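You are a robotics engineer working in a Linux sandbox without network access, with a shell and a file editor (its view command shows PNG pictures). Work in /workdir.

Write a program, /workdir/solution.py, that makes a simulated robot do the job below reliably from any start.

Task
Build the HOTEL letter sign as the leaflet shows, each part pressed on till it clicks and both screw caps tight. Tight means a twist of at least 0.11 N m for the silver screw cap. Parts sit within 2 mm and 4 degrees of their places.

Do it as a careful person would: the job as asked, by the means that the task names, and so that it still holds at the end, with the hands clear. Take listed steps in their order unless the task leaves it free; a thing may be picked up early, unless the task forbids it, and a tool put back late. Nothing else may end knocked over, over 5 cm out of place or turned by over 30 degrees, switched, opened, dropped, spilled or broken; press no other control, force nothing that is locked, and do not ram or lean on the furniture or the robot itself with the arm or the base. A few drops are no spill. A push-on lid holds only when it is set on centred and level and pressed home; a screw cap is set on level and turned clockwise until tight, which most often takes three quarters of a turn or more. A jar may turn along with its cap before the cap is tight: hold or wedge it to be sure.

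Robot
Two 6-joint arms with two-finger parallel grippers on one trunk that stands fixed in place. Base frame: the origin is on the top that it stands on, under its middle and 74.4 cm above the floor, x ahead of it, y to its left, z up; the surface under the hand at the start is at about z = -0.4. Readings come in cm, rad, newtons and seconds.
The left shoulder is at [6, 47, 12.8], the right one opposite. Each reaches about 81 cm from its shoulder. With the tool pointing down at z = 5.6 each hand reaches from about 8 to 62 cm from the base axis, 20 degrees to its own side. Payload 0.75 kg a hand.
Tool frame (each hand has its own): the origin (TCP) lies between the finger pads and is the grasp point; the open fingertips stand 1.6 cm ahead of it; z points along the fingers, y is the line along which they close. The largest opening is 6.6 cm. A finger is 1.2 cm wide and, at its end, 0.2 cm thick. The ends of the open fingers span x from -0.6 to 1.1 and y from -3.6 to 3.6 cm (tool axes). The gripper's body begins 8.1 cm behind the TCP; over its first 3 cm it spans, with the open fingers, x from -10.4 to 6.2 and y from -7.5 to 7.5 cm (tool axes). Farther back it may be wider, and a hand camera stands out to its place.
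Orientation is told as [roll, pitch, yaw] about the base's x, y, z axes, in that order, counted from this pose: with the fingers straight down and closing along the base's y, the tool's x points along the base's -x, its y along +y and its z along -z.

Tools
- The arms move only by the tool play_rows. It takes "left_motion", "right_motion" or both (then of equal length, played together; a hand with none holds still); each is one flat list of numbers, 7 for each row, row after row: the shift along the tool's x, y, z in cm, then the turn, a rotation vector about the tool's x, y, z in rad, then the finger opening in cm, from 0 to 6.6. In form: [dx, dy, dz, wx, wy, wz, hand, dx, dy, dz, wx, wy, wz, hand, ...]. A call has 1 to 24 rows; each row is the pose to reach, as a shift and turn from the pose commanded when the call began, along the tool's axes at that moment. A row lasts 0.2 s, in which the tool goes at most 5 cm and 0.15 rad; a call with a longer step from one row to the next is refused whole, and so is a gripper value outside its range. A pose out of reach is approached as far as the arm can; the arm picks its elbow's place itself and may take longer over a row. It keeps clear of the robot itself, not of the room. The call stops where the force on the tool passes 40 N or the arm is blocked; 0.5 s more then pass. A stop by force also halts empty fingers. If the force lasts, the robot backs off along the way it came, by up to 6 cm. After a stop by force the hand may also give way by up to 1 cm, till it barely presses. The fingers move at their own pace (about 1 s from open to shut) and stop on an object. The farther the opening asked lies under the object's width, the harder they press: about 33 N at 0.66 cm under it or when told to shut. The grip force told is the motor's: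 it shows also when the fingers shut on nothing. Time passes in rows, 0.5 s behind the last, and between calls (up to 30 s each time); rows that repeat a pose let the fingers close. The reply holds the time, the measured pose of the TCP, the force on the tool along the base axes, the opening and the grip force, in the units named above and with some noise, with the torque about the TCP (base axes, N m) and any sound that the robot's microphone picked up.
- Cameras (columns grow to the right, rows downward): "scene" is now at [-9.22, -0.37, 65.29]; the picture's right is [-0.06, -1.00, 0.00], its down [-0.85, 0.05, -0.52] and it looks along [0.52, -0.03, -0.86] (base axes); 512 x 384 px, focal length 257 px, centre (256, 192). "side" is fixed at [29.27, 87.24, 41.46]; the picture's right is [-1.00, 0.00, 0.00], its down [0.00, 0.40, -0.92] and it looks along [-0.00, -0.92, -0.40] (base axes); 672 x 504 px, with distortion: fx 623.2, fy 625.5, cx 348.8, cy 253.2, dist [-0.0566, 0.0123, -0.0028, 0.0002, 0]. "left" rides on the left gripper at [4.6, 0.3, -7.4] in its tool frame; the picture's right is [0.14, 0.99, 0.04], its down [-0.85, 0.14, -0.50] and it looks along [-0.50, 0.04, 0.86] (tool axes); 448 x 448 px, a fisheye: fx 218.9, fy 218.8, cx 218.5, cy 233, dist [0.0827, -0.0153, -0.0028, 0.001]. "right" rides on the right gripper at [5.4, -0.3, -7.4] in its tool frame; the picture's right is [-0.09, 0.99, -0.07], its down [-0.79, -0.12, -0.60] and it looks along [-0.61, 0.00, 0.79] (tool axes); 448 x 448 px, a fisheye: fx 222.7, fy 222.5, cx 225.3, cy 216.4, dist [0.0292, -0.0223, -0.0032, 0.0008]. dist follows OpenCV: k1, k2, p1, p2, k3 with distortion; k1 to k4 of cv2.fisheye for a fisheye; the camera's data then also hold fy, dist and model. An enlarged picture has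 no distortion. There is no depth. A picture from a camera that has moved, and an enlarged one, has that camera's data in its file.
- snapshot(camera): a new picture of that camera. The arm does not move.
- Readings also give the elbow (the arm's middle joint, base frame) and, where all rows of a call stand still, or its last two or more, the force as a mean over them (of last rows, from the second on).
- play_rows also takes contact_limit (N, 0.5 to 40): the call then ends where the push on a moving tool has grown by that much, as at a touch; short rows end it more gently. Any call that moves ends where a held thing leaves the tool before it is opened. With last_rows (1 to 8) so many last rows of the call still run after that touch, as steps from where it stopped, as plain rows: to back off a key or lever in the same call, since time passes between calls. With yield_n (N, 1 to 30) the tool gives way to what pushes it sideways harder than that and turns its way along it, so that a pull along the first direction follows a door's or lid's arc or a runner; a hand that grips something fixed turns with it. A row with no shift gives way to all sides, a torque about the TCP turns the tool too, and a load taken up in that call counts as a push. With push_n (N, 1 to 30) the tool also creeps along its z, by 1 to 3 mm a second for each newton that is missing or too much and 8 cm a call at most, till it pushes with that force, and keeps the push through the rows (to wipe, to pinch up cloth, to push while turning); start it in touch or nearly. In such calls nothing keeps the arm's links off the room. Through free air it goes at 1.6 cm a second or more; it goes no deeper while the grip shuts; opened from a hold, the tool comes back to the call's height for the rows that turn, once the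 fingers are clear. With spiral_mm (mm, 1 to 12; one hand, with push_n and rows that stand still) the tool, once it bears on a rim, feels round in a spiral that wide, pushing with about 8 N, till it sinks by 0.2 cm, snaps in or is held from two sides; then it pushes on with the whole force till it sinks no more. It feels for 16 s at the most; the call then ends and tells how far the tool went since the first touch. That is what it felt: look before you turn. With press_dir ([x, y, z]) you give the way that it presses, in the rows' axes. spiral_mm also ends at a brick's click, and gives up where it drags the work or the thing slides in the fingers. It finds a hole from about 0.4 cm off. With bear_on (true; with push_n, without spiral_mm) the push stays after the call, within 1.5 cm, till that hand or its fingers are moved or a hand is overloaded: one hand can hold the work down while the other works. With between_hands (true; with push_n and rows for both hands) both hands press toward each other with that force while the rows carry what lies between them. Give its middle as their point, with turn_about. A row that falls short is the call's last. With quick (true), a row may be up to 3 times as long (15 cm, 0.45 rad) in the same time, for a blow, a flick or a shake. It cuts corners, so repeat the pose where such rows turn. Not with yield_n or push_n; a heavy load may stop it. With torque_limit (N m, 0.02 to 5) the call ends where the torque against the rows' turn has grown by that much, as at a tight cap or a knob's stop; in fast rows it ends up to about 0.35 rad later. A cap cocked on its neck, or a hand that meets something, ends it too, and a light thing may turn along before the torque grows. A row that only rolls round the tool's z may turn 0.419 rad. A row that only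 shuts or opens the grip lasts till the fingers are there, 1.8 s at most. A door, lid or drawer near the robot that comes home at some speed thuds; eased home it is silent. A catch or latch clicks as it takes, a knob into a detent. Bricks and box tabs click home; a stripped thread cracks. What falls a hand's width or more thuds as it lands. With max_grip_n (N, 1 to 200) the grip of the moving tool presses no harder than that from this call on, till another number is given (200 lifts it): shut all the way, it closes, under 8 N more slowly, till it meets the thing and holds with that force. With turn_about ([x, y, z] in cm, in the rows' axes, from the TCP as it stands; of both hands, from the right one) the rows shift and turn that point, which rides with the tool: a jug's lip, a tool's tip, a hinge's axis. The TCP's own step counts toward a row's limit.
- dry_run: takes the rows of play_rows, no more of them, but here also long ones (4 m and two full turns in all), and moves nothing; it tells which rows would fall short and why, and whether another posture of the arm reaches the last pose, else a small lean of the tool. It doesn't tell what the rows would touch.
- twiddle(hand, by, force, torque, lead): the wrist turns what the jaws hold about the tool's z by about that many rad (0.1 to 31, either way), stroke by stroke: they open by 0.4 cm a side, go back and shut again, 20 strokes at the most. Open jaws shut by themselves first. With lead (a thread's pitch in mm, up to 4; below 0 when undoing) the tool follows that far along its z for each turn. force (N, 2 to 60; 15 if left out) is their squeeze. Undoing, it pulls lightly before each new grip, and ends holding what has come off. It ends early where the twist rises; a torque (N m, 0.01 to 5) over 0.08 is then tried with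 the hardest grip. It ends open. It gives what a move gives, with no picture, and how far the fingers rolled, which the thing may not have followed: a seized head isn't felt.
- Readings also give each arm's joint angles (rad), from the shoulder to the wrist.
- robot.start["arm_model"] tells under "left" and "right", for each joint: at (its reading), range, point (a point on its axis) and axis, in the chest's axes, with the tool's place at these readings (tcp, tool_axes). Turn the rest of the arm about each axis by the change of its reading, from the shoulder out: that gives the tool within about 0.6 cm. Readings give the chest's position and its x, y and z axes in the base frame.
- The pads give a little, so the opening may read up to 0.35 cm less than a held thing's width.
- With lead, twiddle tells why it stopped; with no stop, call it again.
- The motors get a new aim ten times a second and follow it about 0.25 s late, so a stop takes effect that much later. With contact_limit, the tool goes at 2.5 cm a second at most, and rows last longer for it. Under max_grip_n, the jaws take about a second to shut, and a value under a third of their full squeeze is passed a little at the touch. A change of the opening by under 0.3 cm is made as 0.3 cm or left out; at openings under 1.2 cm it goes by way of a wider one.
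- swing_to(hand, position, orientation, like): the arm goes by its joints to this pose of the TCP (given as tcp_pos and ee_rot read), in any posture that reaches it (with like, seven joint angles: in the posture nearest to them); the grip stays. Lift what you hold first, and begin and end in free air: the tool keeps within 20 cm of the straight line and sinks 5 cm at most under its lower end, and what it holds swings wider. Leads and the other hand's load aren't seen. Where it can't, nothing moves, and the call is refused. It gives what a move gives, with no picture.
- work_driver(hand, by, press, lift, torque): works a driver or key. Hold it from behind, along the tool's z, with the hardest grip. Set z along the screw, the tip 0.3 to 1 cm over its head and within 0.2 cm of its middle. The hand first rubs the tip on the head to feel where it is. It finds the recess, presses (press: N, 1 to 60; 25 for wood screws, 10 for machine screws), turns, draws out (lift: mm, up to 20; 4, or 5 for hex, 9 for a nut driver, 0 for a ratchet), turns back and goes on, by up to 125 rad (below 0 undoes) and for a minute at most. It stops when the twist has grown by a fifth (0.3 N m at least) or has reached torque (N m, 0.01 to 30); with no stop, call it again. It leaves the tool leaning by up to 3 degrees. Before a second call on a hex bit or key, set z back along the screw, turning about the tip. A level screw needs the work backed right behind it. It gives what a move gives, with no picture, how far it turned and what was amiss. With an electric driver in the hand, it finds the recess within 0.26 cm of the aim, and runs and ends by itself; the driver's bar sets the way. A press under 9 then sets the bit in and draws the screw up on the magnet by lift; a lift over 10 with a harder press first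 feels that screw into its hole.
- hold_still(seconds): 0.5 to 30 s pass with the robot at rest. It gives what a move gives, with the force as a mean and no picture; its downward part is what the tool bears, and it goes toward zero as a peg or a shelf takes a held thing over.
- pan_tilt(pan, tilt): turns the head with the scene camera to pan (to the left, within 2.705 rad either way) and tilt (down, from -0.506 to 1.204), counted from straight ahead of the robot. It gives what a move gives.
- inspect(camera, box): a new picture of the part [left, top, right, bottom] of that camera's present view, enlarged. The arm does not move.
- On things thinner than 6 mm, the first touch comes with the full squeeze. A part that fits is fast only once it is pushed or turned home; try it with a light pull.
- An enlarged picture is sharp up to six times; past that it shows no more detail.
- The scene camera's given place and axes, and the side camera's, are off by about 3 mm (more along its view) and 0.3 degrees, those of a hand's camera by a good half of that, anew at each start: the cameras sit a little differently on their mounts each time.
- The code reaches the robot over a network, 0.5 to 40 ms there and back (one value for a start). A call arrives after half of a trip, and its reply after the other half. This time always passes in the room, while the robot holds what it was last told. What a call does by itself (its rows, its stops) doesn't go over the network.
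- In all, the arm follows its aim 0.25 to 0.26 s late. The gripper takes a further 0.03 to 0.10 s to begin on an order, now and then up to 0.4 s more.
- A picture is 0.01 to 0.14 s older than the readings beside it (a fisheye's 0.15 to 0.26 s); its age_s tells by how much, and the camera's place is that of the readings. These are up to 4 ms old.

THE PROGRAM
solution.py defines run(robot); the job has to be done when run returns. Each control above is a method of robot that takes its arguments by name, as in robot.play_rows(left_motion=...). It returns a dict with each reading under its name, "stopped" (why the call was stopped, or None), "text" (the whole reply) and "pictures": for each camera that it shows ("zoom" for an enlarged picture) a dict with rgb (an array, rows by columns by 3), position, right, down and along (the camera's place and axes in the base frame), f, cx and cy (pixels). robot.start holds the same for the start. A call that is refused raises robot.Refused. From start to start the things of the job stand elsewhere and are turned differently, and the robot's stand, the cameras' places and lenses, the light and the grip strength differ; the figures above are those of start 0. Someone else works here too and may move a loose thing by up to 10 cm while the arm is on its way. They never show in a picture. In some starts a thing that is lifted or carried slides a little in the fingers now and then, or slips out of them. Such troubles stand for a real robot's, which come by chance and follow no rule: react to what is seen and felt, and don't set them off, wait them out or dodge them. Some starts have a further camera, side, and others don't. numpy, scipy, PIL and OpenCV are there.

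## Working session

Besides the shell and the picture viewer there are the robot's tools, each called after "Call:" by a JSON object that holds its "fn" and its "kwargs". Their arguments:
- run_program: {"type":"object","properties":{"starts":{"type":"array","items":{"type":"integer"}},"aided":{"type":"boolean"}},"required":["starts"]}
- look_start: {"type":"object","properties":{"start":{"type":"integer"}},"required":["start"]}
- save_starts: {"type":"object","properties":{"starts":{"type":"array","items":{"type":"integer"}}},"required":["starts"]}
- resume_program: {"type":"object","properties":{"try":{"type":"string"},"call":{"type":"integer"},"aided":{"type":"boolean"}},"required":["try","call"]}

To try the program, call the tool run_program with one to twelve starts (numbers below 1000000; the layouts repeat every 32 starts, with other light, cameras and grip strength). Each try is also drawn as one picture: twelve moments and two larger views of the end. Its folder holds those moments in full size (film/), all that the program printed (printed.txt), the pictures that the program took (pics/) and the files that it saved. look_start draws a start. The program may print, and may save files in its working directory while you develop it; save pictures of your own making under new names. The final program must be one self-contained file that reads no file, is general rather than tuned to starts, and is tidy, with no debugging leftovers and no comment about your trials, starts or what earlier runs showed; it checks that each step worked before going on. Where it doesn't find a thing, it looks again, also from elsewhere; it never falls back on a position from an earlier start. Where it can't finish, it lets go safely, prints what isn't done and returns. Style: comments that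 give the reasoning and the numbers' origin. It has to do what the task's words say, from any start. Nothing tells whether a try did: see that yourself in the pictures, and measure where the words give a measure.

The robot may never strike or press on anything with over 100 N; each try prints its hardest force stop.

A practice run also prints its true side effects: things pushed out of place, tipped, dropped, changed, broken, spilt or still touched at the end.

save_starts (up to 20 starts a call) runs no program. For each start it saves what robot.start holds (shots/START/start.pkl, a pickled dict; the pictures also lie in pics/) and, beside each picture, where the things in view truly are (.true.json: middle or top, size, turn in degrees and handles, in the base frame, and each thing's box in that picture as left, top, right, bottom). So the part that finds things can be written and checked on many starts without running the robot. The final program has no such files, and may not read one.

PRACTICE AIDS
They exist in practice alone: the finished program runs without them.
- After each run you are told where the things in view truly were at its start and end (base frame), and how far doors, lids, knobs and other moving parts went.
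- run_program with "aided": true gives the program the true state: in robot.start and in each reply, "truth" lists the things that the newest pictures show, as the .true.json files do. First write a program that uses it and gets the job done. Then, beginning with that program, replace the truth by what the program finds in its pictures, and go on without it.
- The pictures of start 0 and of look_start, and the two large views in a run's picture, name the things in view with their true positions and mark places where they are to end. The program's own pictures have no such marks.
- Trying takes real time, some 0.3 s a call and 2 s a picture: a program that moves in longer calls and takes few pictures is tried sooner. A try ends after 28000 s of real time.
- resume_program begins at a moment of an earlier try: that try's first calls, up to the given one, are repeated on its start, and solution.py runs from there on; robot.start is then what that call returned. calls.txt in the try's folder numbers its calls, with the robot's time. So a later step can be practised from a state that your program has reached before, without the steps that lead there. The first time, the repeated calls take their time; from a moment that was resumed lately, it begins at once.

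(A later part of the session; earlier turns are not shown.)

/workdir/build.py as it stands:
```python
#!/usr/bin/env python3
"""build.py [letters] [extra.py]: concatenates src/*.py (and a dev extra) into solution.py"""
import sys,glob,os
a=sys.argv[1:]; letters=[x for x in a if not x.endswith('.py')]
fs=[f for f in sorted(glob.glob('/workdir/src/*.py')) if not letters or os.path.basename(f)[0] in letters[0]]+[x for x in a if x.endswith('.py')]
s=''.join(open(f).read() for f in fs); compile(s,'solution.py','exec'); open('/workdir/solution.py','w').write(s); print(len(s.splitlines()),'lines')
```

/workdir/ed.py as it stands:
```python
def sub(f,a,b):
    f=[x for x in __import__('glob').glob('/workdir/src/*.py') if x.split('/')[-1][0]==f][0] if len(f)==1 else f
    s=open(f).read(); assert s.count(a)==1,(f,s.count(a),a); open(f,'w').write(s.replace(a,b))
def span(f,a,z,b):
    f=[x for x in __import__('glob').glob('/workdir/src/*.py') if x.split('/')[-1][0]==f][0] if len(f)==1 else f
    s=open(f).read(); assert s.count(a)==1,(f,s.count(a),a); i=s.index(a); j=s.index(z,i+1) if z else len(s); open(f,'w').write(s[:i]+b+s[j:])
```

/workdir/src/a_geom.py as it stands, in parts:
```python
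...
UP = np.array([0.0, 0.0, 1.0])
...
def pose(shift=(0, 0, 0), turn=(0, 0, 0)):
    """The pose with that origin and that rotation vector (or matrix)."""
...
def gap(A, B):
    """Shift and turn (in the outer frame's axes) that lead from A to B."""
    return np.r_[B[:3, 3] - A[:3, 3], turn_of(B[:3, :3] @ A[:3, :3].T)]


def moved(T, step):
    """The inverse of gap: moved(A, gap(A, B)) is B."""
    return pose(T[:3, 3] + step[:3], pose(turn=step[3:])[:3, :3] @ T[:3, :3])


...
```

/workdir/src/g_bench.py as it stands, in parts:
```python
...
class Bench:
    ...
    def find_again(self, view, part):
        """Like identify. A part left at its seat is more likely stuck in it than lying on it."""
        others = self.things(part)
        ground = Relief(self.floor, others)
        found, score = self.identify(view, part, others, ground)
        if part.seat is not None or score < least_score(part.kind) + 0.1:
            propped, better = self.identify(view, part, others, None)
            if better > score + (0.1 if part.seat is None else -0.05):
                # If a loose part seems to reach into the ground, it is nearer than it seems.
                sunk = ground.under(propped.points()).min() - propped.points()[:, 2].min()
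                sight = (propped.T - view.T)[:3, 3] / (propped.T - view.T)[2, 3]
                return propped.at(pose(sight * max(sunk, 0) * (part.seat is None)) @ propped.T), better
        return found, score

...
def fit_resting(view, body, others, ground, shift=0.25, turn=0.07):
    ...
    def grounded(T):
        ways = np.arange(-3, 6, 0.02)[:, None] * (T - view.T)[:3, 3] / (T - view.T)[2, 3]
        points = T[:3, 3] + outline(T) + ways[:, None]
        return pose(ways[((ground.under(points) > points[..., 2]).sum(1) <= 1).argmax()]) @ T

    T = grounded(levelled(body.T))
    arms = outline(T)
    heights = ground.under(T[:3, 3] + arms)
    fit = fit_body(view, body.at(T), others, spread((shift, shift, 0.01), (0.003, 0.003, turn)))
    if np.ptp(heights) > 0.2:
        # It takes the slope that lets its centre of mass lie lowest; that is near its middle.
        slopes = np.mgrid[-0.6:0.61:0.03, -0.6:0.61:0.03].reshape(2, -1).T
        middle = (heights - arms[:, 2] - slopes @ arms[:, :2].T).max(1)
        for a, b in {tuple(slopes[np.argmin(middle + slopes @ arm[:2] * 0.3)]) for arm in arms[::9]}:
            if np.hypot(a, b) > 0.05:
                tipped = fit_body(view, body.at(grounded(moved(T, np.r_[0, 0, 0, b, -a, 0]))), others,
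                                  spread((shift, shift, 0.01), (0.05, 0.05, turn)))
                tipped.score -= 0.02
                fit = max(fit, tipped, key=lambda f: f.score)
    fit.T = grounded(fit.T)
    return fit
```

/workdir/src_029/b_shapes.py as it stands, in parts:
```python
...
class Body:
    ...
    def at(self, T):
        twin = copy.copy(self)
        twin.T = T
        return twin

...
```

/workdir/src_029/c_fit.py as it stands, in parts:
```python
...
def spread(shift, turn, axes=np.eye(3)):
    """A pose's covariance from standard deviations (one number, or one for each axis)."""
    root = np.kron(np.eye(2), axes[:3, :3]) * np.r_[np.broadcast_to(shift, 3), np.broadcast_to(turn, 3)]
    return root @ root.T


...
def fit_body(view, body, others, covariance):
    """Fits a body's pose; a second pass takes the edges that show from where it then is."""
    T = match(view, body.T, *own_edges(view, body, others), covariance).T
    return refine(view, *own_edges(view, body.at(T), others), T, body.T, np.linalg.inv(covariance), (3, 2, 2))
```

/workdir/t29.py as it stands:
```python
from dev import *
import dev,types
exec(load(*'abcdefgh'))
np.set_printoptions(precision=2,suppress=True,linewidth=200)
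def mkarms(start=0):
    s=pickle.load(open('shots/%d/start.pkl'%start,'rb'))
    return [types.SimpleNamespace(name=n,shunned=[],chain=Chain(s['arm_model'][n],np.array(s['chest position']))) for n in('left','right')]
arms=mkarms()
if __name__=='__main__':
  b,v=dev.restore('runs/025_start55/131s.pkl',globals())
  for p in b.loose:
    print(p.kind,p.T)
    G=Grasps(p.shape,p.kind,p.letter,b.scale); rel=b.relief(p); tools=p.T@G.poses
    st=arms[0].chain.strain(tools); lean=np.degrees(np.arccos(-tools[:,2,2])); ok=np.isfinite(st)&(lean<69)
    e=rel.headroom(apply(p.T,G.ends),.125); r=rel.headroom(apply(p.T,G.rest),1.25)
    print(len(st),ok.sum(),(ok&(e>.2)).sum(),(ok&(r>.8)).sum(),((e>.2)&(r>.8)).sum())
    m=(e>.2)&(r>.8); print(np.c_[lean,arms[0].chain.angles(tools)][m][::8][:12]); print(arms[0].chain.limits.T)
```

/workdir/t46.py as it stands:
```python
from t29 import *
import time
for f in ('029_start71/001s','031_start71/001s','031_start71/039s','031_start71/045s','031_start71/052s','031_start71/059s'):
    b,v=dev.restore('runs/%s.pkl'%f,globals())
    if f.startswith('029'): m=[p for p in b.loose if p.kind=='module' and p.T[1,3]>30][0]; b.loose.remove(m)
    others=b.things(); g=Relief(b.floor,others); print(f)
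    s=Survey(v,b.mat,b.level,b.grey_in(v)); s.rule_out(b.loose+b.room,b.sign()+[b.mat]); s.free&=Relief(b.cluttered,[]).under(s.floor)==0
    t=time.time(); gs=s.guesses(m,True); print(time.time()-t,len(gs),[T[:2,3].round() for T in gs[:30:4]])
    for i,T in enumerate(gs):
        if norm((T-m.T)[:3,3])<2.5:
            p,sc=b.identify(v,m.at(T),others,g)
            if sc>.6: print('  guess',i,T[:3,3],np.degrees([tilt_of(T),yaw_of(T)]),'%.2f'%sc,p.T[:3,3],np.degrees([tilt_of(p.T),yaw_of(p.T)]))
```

```bash
cd /workdir && python3 - <<'E'
from ed import *
sub('g','''        for a, b in {tuple(slopes[np.argmin(middle + slopes @ arm[:2] * 0.3)]) for arm in arms[::9]}:
            if np.hypot(a, b) > 0.05:
                tipped = fit_body(view, body.at(grounded(moved(T, np.r_[0, 0, 0, b, -a, 0]))), others,
                                  spread((shift, shift, 0.01), (0.05, 0.05, turn)))
''','''        # It looks the same if its points rise along the line of sight, which turns it as well.
        yaws = np.cross(arms, view.rising(T))[:, 2] @ arms[:, :2] / (arms[:, :2] ** 2).sum()
        for a, b in {tuple(slopes[np.argmin(middle + slopes @ arm[:2] * 0.3)]) for arm in arms[::9]}:
            if np.hypot(a, b) > 0.05:
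                start = grounded(moved(T, np.r_[0, 0, 0, b, -a, yaws @ (a, b)]))
                tipped = fit_body(view, body.at(start), others, spread((shift, shift, 0.01), (0.05, 0.05, turn)))
''')
sub('g','''np.arange(-3, 6, 0.02)[:, None] * (T - view.T)[:3, 3] / (T - view.T)[2, 3]''','''np.arange(-3, 6, 0.02)[:, None] * view.rising(T)''')
sub('g','''                sight = (propped.T - view.T)[:3, 3] / (propped.T - view.T)[2, 3]
                return propped.at(pose(sight * max(sunk, 0) * (part.seat is None)) @ propped.T), better
''','''                lift = view.rising(propped.T) * max(sunk, 0) * (part.seat is None)
                return propped.at(pose(lift) @ propped.T), better
''')
E
sed -n 20,146p src/a_geom.py
```

```text
def unit(v):
    v = np.asarray(v, float)
    return v / np.maximum(norm(v), 1e-9)[..., None]


def ramp(value, zero, one):
    return np.clip((value - zero) / (one - zero), 0, 1)


def pose(shift=(0, 0, 0), turn=(0, 0, 0)):
    """The pose with that origin and that rotation vector (or matrix)."""
    T = np.eye(4)
    turn = np.asarray(turn, float)
    T[:3, :3] = turn if turn.ndim == 2 else cv2.Rodrigues(turn)[0]
    T[:3, 3] = shift
    return T


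def flat(x, y, z, yaw):
    return pose((x, y, z), (0, 0, yaw))


def inv(T):
    return pose(-T[:3, :3].T @ T[:3, 3], T[:3, :3].T)


def apply(T, points):
    if T.ndim == 2:
        return np.asarray(points, float) @ T[:3, :3].T + T[:3, 3]
    return points @ T[:, :3, :3].transpose(0, 2, 1) + T[:, None, :3, 3]


def turn_of(R):
    return cv2.Rodrigues(np.ascontiguousarray(R[:3, :3]))[0].ravel()


def yaw_of(T):
    return np.arctan2(T[1, 0], T[0, 0])


def tilt_of(T):
    return np.arccos(np.clip(T[2, 2], -1, 1))


def gap(A, B):
    """Shift and turn (in the outer frame's axes) that lead from A to B."""
    return np.r_[B[:3, 3] - A[:3, 3], turn_of(B[:3, :3] @ A[:3, :3].T)]


def moved(T, step):
    """The inverse of gap: moved(A, gap(A, B)) is B."""
    return pose(T[:3, 3] + step[:3], pose(turn=step[3:])[:3, :3] @ T[:3, :3])


def raised(T, height):
    return pose((0, 0, height)) @ T


def levelled(T):
    """T turned so that its axis nearest to the vertical is vertical."""
    k = np.argmax(abs(T[2, :3]))
    axis = np.cross(T[:3, k] * np.sign(T[2, k]), UP)
    return moved(T, np.r_[0, 0, 0, unit(axis) * np.arcsin(norm(axis))])


# --------------------------------------------------------------------------
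# Pictures
# --------------------------------------------------------------------------

def edge_field(rgb, blur, least_contrast):
    """Edge directions as doubled-angle vectors, which cancel out in clutter."""
    smooth = cv2.GaussianBlur(rgb, (0, 0), 0.8)
    gx, gy = (cv2.Sobel(smooth, cv2.CV_32F, k, 1 - k, scale=0.125) for k in (1, 0))
    xx, yy, xy = (gx * gx).sum(2), (gy * gy).sum(2), (gx * gy).sum(2)
    floor = (least_contrast * (smooth.mean(2) + 30)) ** 2
    field = np.dstack([yy - xx, -2 * xy]) / (xx + yy + floor)[..., None]
    return cv2.GaussianBlur(field, (0, 0), blur)


class View:
    """A picture with its lens and its camera's pose T."""

    def __init__(self, picture):
        self.rgb = np.asarray(picture["rgb"], np.float32)
        axes = np.array([picture[k] for k in ("right", "down", "along")], float).T
        self.T = pose(picture["position"], turn_of(axes))
        self.f = np.array([picture["f"], picture.get("fy", picture["f"])])
        # The cameras count from a pixel's corner, OpenCV from its middle.
        self.centre = np.array([picture["cx"], picture["cy"]]) - 0.5
        self.fisheye = picture["dist"] if picture.get("model") == "fisheye" else None
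        self.usable = np.ones(self.rgb.shape[:2], np.uint8)

    def _bent(self, angle):
        k, a = self.fisheye, angle * angle
        return angle * (1 + a * (k[0] + a * (k[1] + a * (k[2] + a * k[3]))))

    def project(self, points):
        c = (points - self.T[:3, 3]) @ self.T[:3, :3]
        if self.fisheye is None:
            return c[..., :2] / np.maximum(c[..., 2:], 0.01) * self.f + self.centre
        r = np.maximum(norm(c[..., :2]), 1e-9)
        angle = np.minimum(np.arctan2(r, c[..., 2]), 1.6)
        return c[..., :2] * (self._bent(angle) / r)[..., None] * self.f + self.centre

    def on_level(self, pixels, z):
        """Where the rays of a pinhole picture meet the height z."""
        p = (np.asarray(pixels, float) - self.centre) / self.f
        rays = np.concatenate([p, np.ones_like(p[..., :1])], -1) @ self.T[:3, :3].T
        return self.T[:3, 3] + rays * ((z - self.T[2, 3]) / rays[..., 2])[..., None]

    def sample(self, pixels, image=None):
        """Colours (or the values of another image) at pixel positions."""
        image = self.rgb if image is None else image
        spots = np.asarray(pixels, np.float32).reshape(-1, 2)
        # cv2.remap takes no side longer than 32767.
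        grid = np.resize(spots, (len(spots) // 512 + 1, 512, 2))
        values = cv2.remap(image, grid, None, cv2.INTER_LINEAR)
        values = values.reshape((-1,) + image.shape[2:])[:len(spots)]
        return values.reshape(np.shape(pixels)[:-1] + image.shape[2:])

    def shows(self, pixels):
        return self.sample(pixels, self.usable) > 0

    def field(self):
        return edge_field(self.rgb, 1.5, 0.05) * self.usable[..., None]
```

```bash
cd /workdir && python3 - <<'E'
from ed import *
sub('a','''    def on_level(self, pixels, z):''','''    def rising(self, T):
        """The step along the line of sight that lifts a pose by 1 cm."""
        return (T - self.T)[:3, 3] / (T - self.T)[2, 3]

    def on_level(self, pixels, z):''')
sub('g','''        yaws = np.cross(arms, view.rising(T))[:, 2] @ arms[:, :2] / (arms[:, :2] ** 2).sum()
''','''        yaws = np.cross(arms, view.rising(T))[:, 2] @ arms[:, :2] / (arms[:, :2] ** 2).sum()
        yaw = yaws @ np.cross(gap(T, body.T)[3:], UP)[:2]
''')
sub('g','yaws @ (a, b)]','yaw + yaws @ (a, b)]')
E
python3 t46.py | grep -v array; cat o1 o2
```

```text
029_start71/001s
  guess 0 [54.06 34.15  1.09] [ 0. 60.] 0.86 [54.55 33.97  0.93] [20.73 80.91]
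031_start71/001s
  guess 0 [54.06 34.15  1.09] [ 0. 60.] 0.88 [54.51 33.95  0.93] [20.69 80.88]
031_start71/039s
  guess 1 [54.06 34.15  1.09] [ 0. 60.] 0.87 [54.59 33.95  0.91] [19.99 81.08]
031_start71/045s
  guess 1 [54.06 34.15  1.09] [ 0. 60.] 0.87 [54.59 33.95  0.91] [20.06 81.2 ]
031_start71/052s
  guess 2 [54.06 34.15  1.1 ] [ 0. 60.] 0.85 [54.61 33.98  0.9 ] [20.05 81.09]
031_start71/059s
  guess 1 [54.06 34.15  1.1 ] [ 0. 60.] 0.85 [54.61 33.98  0.9 ] [20.   81.03]
71 131s [] [('module', '', array([54.5, 34. ,  0.9]))]
74 119s [] []
76 113s [] []
78 124s [] []
72 129s [] []
75 119s [] []
77 113s [] []
```

```bash
cd /workdir && ./build.py x/hooks.py && python3 -c "import ast;ast.parse(open('solution.py').read())"
```

```text
2311 lines
```

Call:
{"fn": "run_program", "kwargs": {"starts": [103,82,83,84,86,88,89,90,91,92,93,94]}}

```text
start 103: the program ran to its end; ended at 1399 s after 802 calls; force stops 0; side effects: none; picture: runs/032_start103/film.png
truly, at the start (base frame, cm): grey light module middle [53.5, 33.4, 1.2], turned 80.0 degrees; grey light module middle [48.6, 21.5, 1.4], turned -122.0 degrees; grey light module middle [49.9, 15.6, 1.4], turned 18.0 degrees; grey light module middle [49.5, 6.8, 1.4], turned 0.0 degrees; grey light module middle [47.6, 1.4, 1.4], turned 168.0 degrees; white letter h block middle [42.2, 7.9, 2.0], turned 68.0 degrees; white letter o block middle [41.0, 15.8, 2.0], turned 81.0 degrees; white letter t block middle [55.9, 26.5, 1.7], turned 119.0 degrees; white letter e block middle [40.2, -1.9, 2.0], turned 91.0 degrees; white letter l block middle [40.5, 24.7, 2.0], turned -102.0 degrees; yellow letter h face middle [41.5, -26.7, 1.2], turned 37.0 degrees; yellow letter o face middle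 [45.0, -18.1, 1.2], turned 146.0 degrees; yellow letter t face middle [43.9, -37.4, 1.2], turned -77.0 degrees; yellow letter e face middle [39.8, -9.4, 1.2], turned -89.0 degrees; yellow letter l face middle [25.4, -32.9, 1.2], turned -103.0 degrees; red light bar middle [50.8, -17.1, 1.6], turned 92.0 degrees
truly, at the end (base frame, cm): grey light module middle [28.9, 7.5, 2.1], turned -89.0 degrees; grey light module middle [29.2, -1.7, 2.1], turned 92.0 degrees; grey light module middle [28.6, 15.0, 2.1], turned -87.0 degrees; grey light module middle [29.6, -14.8, 2.1], turned 92.0 degrees; grey light module middle [29.4, -7.4, 2.1], turned -88.0 degrees; white letter h block middle [28.7, 13.2, 3.2], turned 94.0 degrees; white letter o block middle [29.0, 5.8, 3.2], turned 93.0 degrees; white letter t block middle [29.2, -1.7, 3.2], turned -88.0 degrees; white letter e block middle [29.4, -9.1, 3.2], turned -88.0 degrees; white letter l block middle [29.7, -16.6, 3.2], turned -87.0 degrees; yellow letter h face middle [28.7, 13.2, 4.5], turned -86.0 degrees; yellow letter o face middle [29.0, 5.8, 4.5], turned -87.0 degrees; yellow letter t face middle [29.2, -1.7, 4.5], turned -87.0 degrees; yellow letter e face middle [29.4, -9.1, 4.5], turned -87.0 degrees; yellow letter l face middle [29.7, -16.6, 4.5], turned -88.0 degrees; red light bar middle [23.3, -1.9, 2.2], turned 92.0 degrees
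The sign is built.

start 82: the program ran to its end; ended at 1420 s after 799 calls; force stops 0; side effects: none; picture: runs/032_start82/film.png
truly, at the start (base frame, cm): grey light module middle [38.2, 33.0, 1.0], turned -1.0 degrees; grey light module middle [50.5, 24.0, 1.1], turned 106.0 degrees; grey light module middle [50.9, 16.5, 1.0], turned -58.0 degrees; grey light module middle [49.5, 7.0, 1.1], turned -126.0 degrees; grey light module middle [52.4, -2.0, 1.0], turned 142.0 degrees; white letter h block middle [47.0, 35.6, 1.7], turned -151.0 degrees; white letter o block middle [42.5, 1.3, 1.7], turned 44.0 degrees; white letter t block middle [42.3, 8.7, 1.7], turned -90.0 degrees; white letter e block middle [37.4, 40.9, 1.3], turned -1.0 degrees; white letter l block middle [42.3, 18.3, 1.7], turned 13.0 degrees; yellow letter h face middle [44.1, -24.1, 0.9], turned 14.0 degrees; yellow letter o face middle [43.8, -15.3, 0.9], turned -94.0 degrees; yellow letter t face middle [22.2, -29.2, 0.9], turned -10.0 degrees; yellow letter e face middle [43.4, -8.0, 0.9], turned 92.0 degrees; yellow letter l face middle [46.7, -35.4, 0.9], turned -153.0 degrees; red light bar middle [50.3, -15.5, 1.2], turned 89.0 degrees
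truly, at the end (base frame, cm): grey light module middle [30.0, -5.0, 1.7], turned -90.0 degrees; grey light module middle [30.2, 17.4, 1.7], turned -90.0 degrees; grey light module middle [30.1, 0.7, 1.7], turned -90.0 degrees; grey light module middle [30.1, 10.0, 1.7], turned -90.0 degrees; grey light module middle [30.0, -12.5, 1.7], turned 90.0 degrees; white letter h block middle [30.2, 15.7, 2.8], turned -90.0 degrees; white letter o block middle [30.1, 8.2, 2.8], turned 91.0 degrees; white letter t block middle [30.1, 0.7, 2.8], turned -91.0 degrees; white letter e block middle [30.0, -6.8, 2.8], turned -90.0 degrees; white letter l block middle [29.9, -14.3, 2.8], turned -89.0 degrees; yellow letter h face middle [30.2, 15.7, 4.1], turned 90.0 degrees; yellow letter o face middle [30.1, 8.2, 4.1], turned 91.0 degrees; yellow letter t face middle [30.1, 0.7, 4.1], turned -90.0 degrees; yellow letter e face middle [30.0, -6.8, 4.1], turned -90.0 degrees; yellow letter l face middle [29.9, -14.3, 4.1], turned -89.0 degrees; red light bar middle [24.1, 0.7, 1.9], turned -90.0 degrees
The sign is built.

start 83: the program ran to its end; ended at 1639 s after 949 calls; force stops 1, the hardest at 41 N; side effects: none; picture: runs/032_start83/film.png
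truly, at the start (base frame, cm): grey light module middle [43.7, 40.0, 0.6], turned 138.0 degrees; grey light module middle [44.2, 22.4, 1.5], turned 132.0 degrees; grey light module middle [47.8, 16.9, 1.5], turned -49.0 degrees; grey light module middle [46.9, 5.1, 1.5], turned -4.0 degrees; grey light module middle [49.7, -2.1, 1.5], turned 35.0 degrees; white letter h block middle [39.3, 16.6, 2.2], turned -135.0 degrees; white letter o block middle [40.1, -0.7, 2.2], turned 100.0 degrees; white letter t block middle [38.3, 8.3, 2.2], turned 82.0 degrees; white letter e block middle [51.0, 30.3, 2.0], turned -65.0 degrees; white letter l block middle [31.8, 28.3, 2.2], turned 13.0 degrees; yellow letter h face middle [41.2, -18.6, 1.3], turned 69.0 degrees; yellow letter o face middle [39.7, -9.9, 1.3], turned 77.0 degrees; yellow letter t face middle [21.6, -33.4, 1.3], turned 16.0 degrees; yellow letter e face middle [39.3, -25.3, 1.3], turned -114.0 degrees; yellow letter l face middle [39.4, -35.8, 1.3], turned 119.0 degrees; red light bar middle [48.7, -15.8, 1.4], turned 84.0 degrees
truly, at the end (base frame, cm): grey light module middle [26.8, -1.7, 2.2], turned 94.0 degrees; grey light module middle [26.2, 7.8, 2.2], turned -86.0 degrees; grey light module middle [25.7, 15.5, 2.2], turned 93.0 degrees; grey light module middle [27.6, -15.2, 2.2], turned 94.0 degrees; grey light module middle [27.1, -7.6, 2.2], turned 94.0 degrees; white letter h block middle [25.8, 13.6, 3.3], turned -86.0 degrees; white letter o block middle [26.3, 6.0, 3.3], turned -86.0 degrees; white letter t block middle [26.8, -1.7, 3.3], turned -86.0 degrees; white letter e block middle [27.2, -9.4, 3.3], turned -85.0 degrees; white letter l block middle [27.7, -17.1, 3.3],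 turned -85.0 degrees; yellow letter h face middle [25.8, 13.6, 4.7], turned 95.0 degrees; yellow letter o face middle [26.3, 6.0, 4.7], turned -85.0 degrees; yellow letter t face middle [26.8, -1.7, 4.7], turned -86.0 degrees; yellow letter e face middle [27.2, -9.4, 4.7], turned -84.0 degrees; yellow letter l face middle [27.7, -17.1, 4.7], turned -85.0 degrees; red light bar middle [20.7, -2.1, 2.4], turned 93.0 degrees
The sign is built.

start 84: the program ran to its end; ended at 1549 s after 865 calls; force stops 0; side effects: none; picture: runs/032_start84/film.png
truly, at the start (base frame, cm): grey light module middle [26.2, 37.0, 0.2], turned 86.0 degrees; grey light module middle [41.2, 21.2, 1.0], turned 26.0 degrees; grey light module middle [43.3, 12.2, 1.0], turned -116.0 degrees; grey light module middle [44.8, 7.3, 1.0], turned 176.0 degrees; grey light module middle [42.1, 16.6, 1.0], turned -112.0 degrees; white letter h block middle [34.4, 7.0, 1.6], turned -87.0 degrees; white letter o block middle [26.0, 28.7, 1.6], turned -149.0 degrees; white letter t block middle [37.6, 36.0, 1.6], turned -148.0 degrees; white letter e block middle [33.1, 16.7, 1.6], turned 20.0 degrees; white letter l block middle [35.1, -1.1, 1.6], turned 87.0 degrees; yellow letter h face middle [35.8, -9.2, 0.8], turned 96.0 degrees; yellow letter o face middle [37.0, -18.0, 0.8], turned 64.0 degrees; yellow letter t face middle [42.3, -39.3, 0.6], turned 31.0 degrees; yellow letter e face middle [24.1, -42.1, 0.5], turned 125.0 degrees; yellow letter l face middle [25.1, -33.0, 0.8], turned -5.0 degrees; red light bar middle [45.8, -16.2, 0.9], turned 97.0 degrees
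truly, at the end (base frame, cm): grey light module middle [23.1, -2.0, 1.7], turned -86.0 degrees; grey light module middle [24.1, -15.1, 1.7], turned -85.0 degrees; grey light module middle [23.5, -7.6, 1.7], turned -85.0 degrees; grey light module middle [21.7, 14.7, 1.7], turned 94.0 degrees; white letter h block middle [21.9, 12.9, 2.8], turned -85.0 degrees; white letter o block middle [22.5, 5.5, 2.8], turned -85.0 degrees; white letter t block middle [23.1, -2.0, 2.8], turned -86.0 degrees; white letter e block middle [23.7, -9.4, 2.8], turned -85.0 degrees; white letter l block middle [24.3, -16.8, 2.8], turned -85.0 degrees; yellow letter h face middle [21.9, 12.9, 4.1], turned 95.0 degrees; yellow letter o face middle [22.5, 5.5, 4.1], turned 95.0 degrees; yellow letter t face middle [23.1, -2.0, 4.1], turned -86.0 degrees; yellow letter e face middle [23.7, -9.4, 4.1], turned -84.0 degrees; yellow letter l face middle [24.3, -16.8, 4.1], turned -85.0 degrees; red light bar middle [17.2, -2.4, 1.8], turned 95.0 degrees; silver screw cap middle [19.0, -23.1, 2.2], turned 146.0 degrees
The sign is built.

start 86: the program ran to its end; ended at 1434 s after 793 calls; force stops 0; side effects: none; picture: runs/032_start86/film.png
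truly, at the start (base frame, cm): grey light module middle [43.2, 34.4, 0.8], turned -161.0 degrees; grey light module middle [51.1, 11.5, 0.8], turned 124.0 degrees; grey light module middle [50.4, 20.8, 0.8], turned -179.0 degrees; grey light module middle [51.5, 6.8, 0.8], turned -109.0 degrees; grey light module middle [50.3, 0.7, 1.0], turned 170.0 degrees; white letter h block middle [43.1, 0.7, 1.6], turned -91.0 degrees; white letter o block middle [43.3, 8.7, 1.6], turned -4.0 degrees; white letter t block middle [43.6, 42.4, 1.0], turned -112.0 degrees; white letter e block middle [42.7, 25.5, 1.6], turned 8.0 degrees; white letter l block middle [42.8, 16.9, 1.6], turned 105.0 degrees; yellow letter h face middle [24.3, -33.7, 0.8], turned -151.0 degrees; yellow letter o face middle [47.5, -22.8, 0.8], turned -178.0 degrees; yellow letter t face middle [47.0, -41.1, -0.1], turned 149.0 degrees; yellow letter e face middle [42.5, -14.2, 0.8], turned 172.0 degrees; yellow letter l face middle [42.9, -6.3, 0.8], turned -91.0 degrees; red light bar middle [52.6, -15.7, 1.1], turned -76.0 degrees
truly, at the end (base frame, cm): grey light module middle [30.2, 10.1, 1.6], turned -88.0 degrees; grey light module middle [31.2, -11.9, 1.6], turned 93.0 degrees; grey light module middle [30.6, 1.1, 1.6], turned -88.0 degrees; grey light module middle [30.9, -4.5, 1.6], turned 93.0 degrees; grey light module middle [29.8, 17.5, 1.6], turned -88.0 degrees; white letter h block middle [29.9, 15.7, 2.7], turned 92.0 degrees; white letter o block middle [30.2, 8.4, 2.7], turned 92.0 degrees; white letter t block middle [30.6, 1.1, 2.7], turned -88.0 degrees; white letter e block middle [30.9, -6.3, 2.7], turned -87.0 degrees; white letter l block middle [31.3, -13.6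, 2.7], turned -86.0 degrees; yellow letter h face middle [29.9, 15.7, 4.0], turned -88.0 degrees; yellow letter o face middle [30.2, 8.4, 4.0], turned -88.0 degrees; yellow letter t face middle [30.6, 1.1, 4.0], turned -88.0 degrees; yellow letter e face middle [30.9, -6.3, 4.0], turned -86.0 degrees; yellow letter l face middle [31.3, -13.6, 4.0], turned -86.0 degrees; red light bar middle [24.8, 0.8, 1.7], turned 93.0 degrees
The sign is built.

start 88: the program ran to its end; ended at 1659 s after 950 calls; force stops 1, the hardest at 40 N; side effects: none; picture: runs/032_start88/film.png
truly, at the start (base frame, cm): grey light module middle [51.0, 22.0, 0.6], turned -68.0 degrees; grey light module middle [51.1, 18.6, 0.6], turned 116.0 degrees; grey light module middle [49.0, 11.2, 0.6], turned -151.0 degrees; grey light module middle [51.7, 4.8, 0.6], turned 167.0 degrees; grey light module middle [51.1, -3.4, 0.6], turned 177.0 degrees; white letter h block middle [42.4, 20.2, 1.2], turned 95.0 degrees; white letter o block middle [36.6, 31.2, 1.2], turned -116.0 degrees; white letter t block middle [42.9, -5.0, 1.2], turned -77.0 degrees; white letter e block middle [44.3, 4.0, 1.2], turned -111.0 degrees; white letter l block middle [42.3, 12.3, 1.2], turned 103.0 degrees; yellow letter h face middle [46.8, -38.6, 0.4], turned 145.0 degrees; yellow letter o face middle [42.4, -13.1, 0.4], turned -105.0 degrees; yellow letter t face middle [44.9, -19.7, 0.4], turned 94.0 degrees; yellow letter e face middle [35.5, -43.4, 0.0], turned 89.0 degrees; yellow letter l face middle [32.6, -33.2, 0.4], turned -73.0 degrees; red light bar middle [51.8, -19.7, 0.5], turned 98.0 degrees
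truly, at the end (base frame, cm): grey light module middle [29.6, 12.1, 1.2], turned 92.0 degrees; grey light module middle [31.2, -17.1, 1.2], turned 93.0 degrees; grey light module middle [30.0, 4.8, 1.2], turned -88.0 degrees; grey light module middle [30.5, -4.3, 1.2], turned -87.0 degrees; grey light module middle [30.8, -9.8, 1.2], turned -87.0 degrees; white letter h block middle [29.7, 10.3, 2.3], turned 93.0 degrees; white letter o block middle [30.1, 3.0, 2.3], turned -88.0 degrees; white letter t block middle [30.5, -4.3, 2.3], turned -87.0 degrees; white letter e block middle [30.9, -11.6, 2.3], turned -87.0 degrees; white letter l block middle [31.3, -18.9, 2.3], turned -87.0 degrees; yellow letter h face middle [29.7, 10.3, 3.6], turned -88.0 degrees; yellow letter o face middle [30.1, 3.0, 3.6], turned 92.0 degrees; yellow letter t face middle [30.5, -4.3, 3.6], turned -86.0 degrees; yellow letter e face middle [30.9, -11.6, 3.6], turned -87.0 degrees; yellow letter l face middle [31.3, -18.9, 3.6], turned -87.0 degrees; red light bar middle [24.7, -4.6, 1.4], turned 93.0 degrees
The sign is built.

start 89: the program ran to its end; ended at 1502 s after 897 calls; force stops 2, the hardest at 41 N; side effects: none; picture: runs/032_start89/film.png
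truly, at the start (base frame, cm): grey light module middle [42.8, 34.1, 0.8], turned 57.0 degrees; grey light module middle [46.7, 25.6, 0.8], turned 25.0 degrees; grey light module middle [46.2, 16.5, 0.8], turned -77.0 degrees; grey light module middle [44.5, 7.5, 0.8], turned -178.0 degrees; grey light module middle [49.4, -3.3, 0.8], turned 136.0 degrees; white letter h block middle [32.3, 39.2, 1.5], turned 112.0 degrees; white letter o block middle [38.8, 1.8, 1.5], turned -41.0 degrees; white letter t block middle [39.0, 20.2, 1.5], turned 176.0 degrees; white letter e block middle [38.6, 10.3, 1.5], turned 90.0 degrees; white letter l block middle [36.1, 29.3, 1.5], turned -145.0 degrees; yellow letter h face middle [41.4, -36.5, 0.6], turned -153.0 degrees; yellow letter o face middle [38.9, -6.6, 0.6], turned -89.0 degrees; yellow letter t face middle [37.6, -22.6, 0.6], turned 31.0 degrees; yellow letter e face middle [23.5, -32.3, 0.6], turned -163.0 degrees; yellow letter l face middle [37.5, -14.3, 0.6], turned -84.0 degrees; red light bar middle [45.4, -11.1, 0.7], turned -85.0 degrees
truly, at the end (base frame, cm): grey light module middle [25.7, 19.1, 1.5], turned 92.0 degrees; grey light module middle [26.1, 1.7, 1.5], turned -88.0 degrees; grey light module middle [26.2, -4.2, 1.5], turned 92.0 degrees; grey light module middle [25.9, 11.3, 1.5], turned -88.0 degrees; grey light module middle [26.4, -12.0, 1.5], turned 91.0 degrees; white letter h block middle [25.8, 17.3, 2.7], turned 92.0 degrees; white letter o block middle [25.9, 9.5, 2.7], turned 92.0 degrees; white letter t block middle [26.1, 1.7, 2.7], turned -88.0 degrees; white letter e block middle [26.2, -6.1, 2.7], turned -88.0 degrees; white letter l block middle [26.4, -13.9, 2.7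], turned -89.0 degrees; yellow letter h face middle [25.8, 17.3, 4.0], turned -88.0 degrees; yellow letter o face middle [25.9, 9.5, 4.0], turned -88.0 degrees; yellow letter t face middle [26.1, 1.7, 4.0], turned -88.0 degrees; yellow letter e face middle [26.2, -6.1, 4.0], turned -88.0 degrees; yellow letter l face middle [26.4, -13.9, 4.0], turned -89.0 degrees; red light bar middle [19.9, 1.6, 1.7], turned -89.0 degrees
Not done: bar 1, cap 1, cap 2

start 90: the program ran to its end; ended at 1600 s after 907 calls; force stops 0; side effects: none; picture: runs/032_start90/film.png
truly, at the start (base frame, cm): grey light module middle [32.2, 23.7, 0.8], turned 5.0 degrees; grey light module middle [44.1, 22.5, 0.9], turned 71.0 degrees; grey light module middle [44.9, 17.9, 0.8], turned -112.0 degrees; grey light module middle [46.2, 8.9, 0.8], turned 123.0 degrees; grey light module middle [44.3, -2.0, 0.8], turned 6.0 degrees; white letter h block middle [36.5, 7.0, 1.5], turned 70.0 degrees; white letter o block middle [41.1, 30.5, 1.5], turned 107.0 degrees; white letter t block middle [38.3, -1.3, 1.5], turned -84.0 degrees; white letter e block middle [35.0, 39.2, 1.1], turned -178.0 degrees; white letter l block middle [37.6, 15.4, 1.5], turned -156.0 degrees; yellow letter h face middle [24.1, -35.8, 0.7], turned -62.0 degrees; yellow letter o face middle [38.4, -8.5, 0.7], turned 40.0 degrees; yellow letter t face middle [48.4, -39.2, 0.2], turned 99.0 degrees; yellow letter e face middle [37.4, -30.8, 0.7], turned -50.0 degrees; yellow letter l face middle [42.1, -15.7, 0.7], turned 102.0 degrees; red light bar middle [49.1, -15.3, 1.0], turned 89.0 degrees
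truly, at the end (base frame, cm): grey light module middle [26.4, -2.5, 1.6], turned -85.0 degrees; grey light module middle [24.8, 13.9, 1.6], turned -85.0 degrees; grey light module middle [27.8, -15.5, 1.6], turned 96.0 degrees; grey light module middle [27.0, -8.2, 1.6], turned 96.0 degrees; grey light module middle [25.5, 6.6, 1.6], turned -84.0 degrees; white letter h block middle [24.9, 12.2, 2.6], turned 96.0 degrees; white letter o block middle [25.7, 4.8, 2.6], turned 96.0 degrees; white letter t block middle [26.4, -2.5, 2.6], turned -84.0 degrees; white letter e block middle [27.2, -9.9, 2.6], turned -84.0 degrees; white letter l block middle [27.9, -17.3, 2.6], turned -84.0 degrees; yellow letter h face middle [24.9, 12.2, 3.9], turned -85.0 degrees; yellow letter o face middle [25.7, 4.8, 3.9], turned 96.0 degrees; yellow letter t face middle [26.4, -2.5, 3.9], turned -84.0 degrees; yellow letter e face middle [27.2, -9.9, 3.9], turned -84.0 degrees; yellow letter l face middle [27.9, -17.3, 3.9], turned -84.0 degrees; red light bar middle [20.6, -3.1, 1.7], turned -84.0 degrees
The sign is built.

start 91: the program ran to its end; ended at 1419 s after 787 calls; force stops 0; side effects: none; picture: runs/032_start91/film.png
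truly, at the start (base frame, cm): grey light module middle [39.8, 30.8, 0.2], turned 82.0 degrees; grey light module middle [48.7, 13.0, 1.2], turned -17.0 degrees; grey light module middle [48.3, 6.4, 1.2], turned 154.0 degrees; grey light module middle [50.7, -1.1, 1.2], turned 64.0 degrees; grey light module middle [47.4, -13.3, 1.1], turned 153.0 degrees; white letter h block middle [39.7, -0.4, 1.8], turned -106.0 degrees; white letter o block middle [40.6, 18.2, 1.8], turned 140.0 degrees; white letter t block middle [53.1, 22.8, 1.8], turned 79.0 degrees; white letter e block middle [41.4, -8.3, 1.8], turned -95.0 degrees; white letter l block middle [39.3, 8.8, 1.8], turned -89.0 degrees; yellow letter h face middle [41.7, -43.7, 1.0], turned 134.0 degrees; yellow letter o face middle [38.7, -15.6, 1.0], turned -103.0 degrees; yellow letter t face middle [39.0, -31.4, 1.0], turned 166.0 degrees; yellow letter e face middle [25.8, -47.3, 0.1], turned 65.0 degrees; yellow letter l face middle [40.7, -22.4, 1.0], turned 98.0 degrees; red light bar middle [47.9, -23.2, 1.3], turned 75.0 degrees
truly, at the end (base frame, cm): grey light module middle [29.0, -7.1, 1.8], turned 89.0 degrees; grey light module middle [29.4, 9.1, 1.8], turned 89.0 degrees; grey light module middle [29.2, 1.8, 1.8], turned -92.0 degrees; grey light module middle [28.7, -19.9, 1.8], turned 89.0 degrees; grey light module middle [28.9, -12.7, 1.8], turned -91.0 degrees; white letter h block middle [29.4, 7.4, 2.9], turned 89.0 degrees; white letter o block middle [29.2, 0.1, 2.9], turned 89.0 degrees; white letter t block middle [29.0, -7.1, 2.9], turned -91.0 degrees; white letter e block middle [28.8, -14.4, 2.9], turned -91.0 degrees; white letter l block middle [28.6, -21.7, 2.9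], turned -90.0 degrees; yellow letter h face middle [29.4, 7.4, 4.2], turned -91.0 degrees; yellow letter o face middle [29.2, 0.1, 4.2], turned -91.0 degrees; yellow letter t face middle [29.0, -7.1, 4.2], turned -91.0 degrees; yellow letter e face middle [28.8, -14.4, 4.2], turned -91.0 degrees; yellow letter l face middle [28.6, -21.7, 4.2], turned -90.0 degrees; red light bar middle [23.2, -7.0, 2.0], turned -91.0 degrees
The sign is built.

start 92: the program ran to its end; ended at 1522 s after 829 calls; force stops 0; side effects: none; picture: runs/032_start92/film.png
truly, at the start (base frame, cm): grey light module middle [46.9, 36.1, 1.1], turned -109.0 degrees; grey light module middle [47.3, 31.1, 1.3], turned -74.0 degrees; grey light module middle [49.2, 23.0, 1.1], turned -178.0 degrees; grey light module middle [51.2, 8.9, 1.1], turned 125.0 degrees; grey light module middle [49.6, 4.6, 1.1], turned 45.0 degrees; white letter h block middle [37.2, 39.3, 1.9], turned -132.0 degrees; white letter o block middle [43.1, 7.8, 1.9], turned -67.0 degrees; white letter t block middle [41.1, 17.0, 1.9], turned 26.0 degrees; white letter e block middle [45.5, 48.4, 1.5], turned -155.0 degrees; white letter l block middle [38.6, 30.2, 1.9], turned -80.0 degrees; yellow letter h face middle [42.8, -0.6, 1.0], turned -76.0 degrees; yellow letter o face middle [42.8, -11.7, 1.0], turned -84.0 degrees; yellow letter t face middle [50.1, -27.5, 1.0], turned -30.0 degrees; yellow letter e face middle [27.8, -25.2, 1.0], turned -96.0 degrees; yellow letter l face middle [43.8, -19.6, 1.0], turned 92.0 degrees; red light bar middle [53.4, -10.6, 1.4], turned 87.0 degrees
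truly, at the end (base frame, cm): grey light module middle [28.9, 14.4, 2.0], turned -83.0 degrees; grey light module middle [28.0, 21.9, 2.0], turned 97.0 degrees; grey light module middle [30.7, -0.8, 2.0], turned -83.0 degrees; grey light module middle [31.6, -8.4, 2.0], turned 97.0 degrees; grey light module middle [30.0, 5.0, 2.0], turned -83.0 degrees; white letter h block middle [28.2, 20.1, 3.1], turned -83.0 degrees; white letter o block middle [29.1, 12.6, 3.1], turned -83.0 degrees; white letter t block middle [30.0, 5.0, 3.1], turned -83.0 degrees; white letter e block middle [30.9, -2.6, 3.1], turned -83.0 degrees; white letter l block middle [31.8, -10.2, 3.1], turned -83.0 degrees; yellow letter h face middle [28.2, 20.1, 4.4], turned 97.0 degrees; yellow letter o face middle [29.1, 12.6, 4.4], turned 98.0 degrees; yellow letter t face middle [30.0, 5.0, 4.4], turned -83.0 degrees; yellow letter e face middle [30.9, -2.6, 4.4], turned -83.0 degrees; yellow letter l face middle [31.8, -10.2, 4.4], turned -83.0 degrees; red light bar middle [24.0, 4.3, 2.1], turned 97.0 degrees
The sign is built.

start 93: the program ran to its end; ended at 1412 s after 754 calls; force stops 0; side effects: none; picture: runs/032_start93/film.png
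truly, at the start (base frame, cm): grey light module middle [51.2, 34.0, 1.2], turned 20.0 degrees; grey light module middle [48.3, 18.5, 1.2], turned 42.0 degrees; grey light module middle [50.5, 12.4, 1.3], turned 134.0 degrees; grey light module middle [48.5, 4.6, 1.2], turned 163.0 degrees; grey light module middle [53.6, 2.4, 1.2], turned -126.0 degrees; white letter h block middle [42.4, 5.4, 1.9], turned 1.0 degrees; white letter o block middle [44.7, -3.2, 1.9], turned 100.0 degrees; white letter t block middle [36.4, 34.1, 1.9], turned 111.0 degrees; white letter e block middle [39.2, 22.0, 1.9], turned 92.0 degrees; white letter l block middle [41.7, 14.1, 1.9], turned 104.0 degrees; yellow letter h face middle [46.8, -18.8, 1.1], turned 32.0 degrees; yellow letter o face middle [44.9, -10.4, 1.1], turned 111.0 degrees; yellow letter t face middle [51.4, -34.9, 1.1], turned 105.0 degrees; yellow letter e face middle [48.0, -28.6, 1.1], turned 102.0 degrees; yellow letter l face middle [34.6, -35.5, 1.1], turned 72.0 degrees; red light bar middle [53.7, -17.5, 1.5], turned -86.0 degrees
truly, at the end (base frame, cm): grey light module middle [31.8, -10.1, 2.0], turned 97.0 degrees; grey light module middle [32.7, -17.7, 2.0], turned -83.0 degrees; grey light module middle [29.0, 12.7, 2.0], turned -84.0 degrees; grey light module middle [30.0, 5.1, 2.0], turned -83.0 degrees; grey light module middle [31.1, -4.3, 2.0], turned 96.0 degrees; white letter h block middle [29.2, 10.9, 3.1], turned 97.0 degrees; white letter o block middle [30.2, 3.3, 3.1], turned 97.0 degrees; white letter t block middle [31.1, -4.3, 3.1], turned -83.0 degrees; white letter e block middle [32.0, -11.9, 3.1], turned -83.0 degrees; white letter l block middle [33.0, -19.5, 3.1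], turned -83.0 degrees; yellow letter h face middle [29.2, 10.9, 4.5], turned -83.0 degrees; yellow letter o face middle [30.2, 3.3, 4.5], turned -83.0 degrees; yellow letter t face middle [31.1, -4.3, 4.5], turned -83.0 degrees; yellow letter e face middle [32.0, -11.9, 4.5], turned -83.0 degrees; yellow letter l face middle [33.0, -19.5, 4.5], turned -83.0 degrees; red light bar middle [25.1, -5.0, 2.1], turned 97.0 degrees
The sign is built.

start 94: the program ran to its end; ended at 1350 s after 759 calls; force stops 0; side effects: none; picture: runs/032_start94/film.png
truly, at the start (base frame, cm): grey light module middle [47.3, 32.6, 1.1], turned -119.0 degrees; grey light module middle [45.7, 19.3, 1.1], turned 134.0 degrees; grey light module middle [49.8, 10.4, 1.1], turned 132.0 degrees; grey light module middle [51.3, -9.4, 1.1], turned -128.0 degrees; grey light module middle [52.0, -3.2, 1.1], turned -77.0 degrees; white letter h block middle [40.9, 11.2, 1.7], turned 57.0 degrees; white letter o block middle [40.0, -4.1, 1.7], turned 130.0 degrees; white letter t block middle [40.5, 4.0, 1.7], turned 78.0 degrees; white letter e block middle [53.5, 25.7, 1.4], turned 21.0 degrees; white letter l block middle [35.8, 23.5, 1.7], turned -37.0 degrees; yellow letter h face middle [42.7, -21.7, 0.9], turned 84.0 degrees; yellow letter o face middle [40.9, -13.0, 0.9], turned -90.0 degrees; yellow letter t face middle [42.4, -30.6, 0.9], turned 98.0 degrees; yellow letter e face middle [43.9, -38.5, 0.9], turned -76.0 degrees; yellow letter l face middle [27.8, -35.4, 0.9], turned -53.0 degrees; red light bar middle [50.6, -25.8, 1.0], turned -82.0 degrees
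truly, at the end (base frame, cm): grey light module middle [27.2, 11.5, 1.8], turned -84.0 degrees; grey light module middle [28.0, 3.9, 1.8], turned -84.0 degrees; grey light module middle [29.6, -11.4, 1.8], turned 96.0 degrees; grey light module middle [30.4, -19.0, 1.8], turned 96.0 degrees; grey light module middle [29.0, -5.6, 1.8], turned 96.0 degrees; white letter h block middle [27.4, 9.7, 2.9], turned 96.0 degrees; white letter o block middle [28.2, 2.0, 2.9], turned 96.0 degrees; white letter t block middle [29.0, -5.6, 2.9], turned -84.0 degrees; white letter e block middle [29.8, -13.2, 2.9], turned -84.0 degrees; white letter l block middle [30.6, -20.8, 2.9], turned -83.0 degrees; yellow letter h face middle [27.4, 9.7, 4.3], turned -84.0 degrees; yellow letter o face middle [28.2, 2.0, 4.3], turned -84.0 degrees; yellow letter t face middle [29.0, -5.6, 4.3], turned -84.0 degrees; yellow letter e face middle [29.8, -13.2, 4.3], turned -84.0 degrees; yellow letter l face middle [30.6, -20.8, 4.3], turned -83.0 degrees; red light bar middle [22.9, -6.2, 1.9], turned 96.0 degrees
The sign is built.
```

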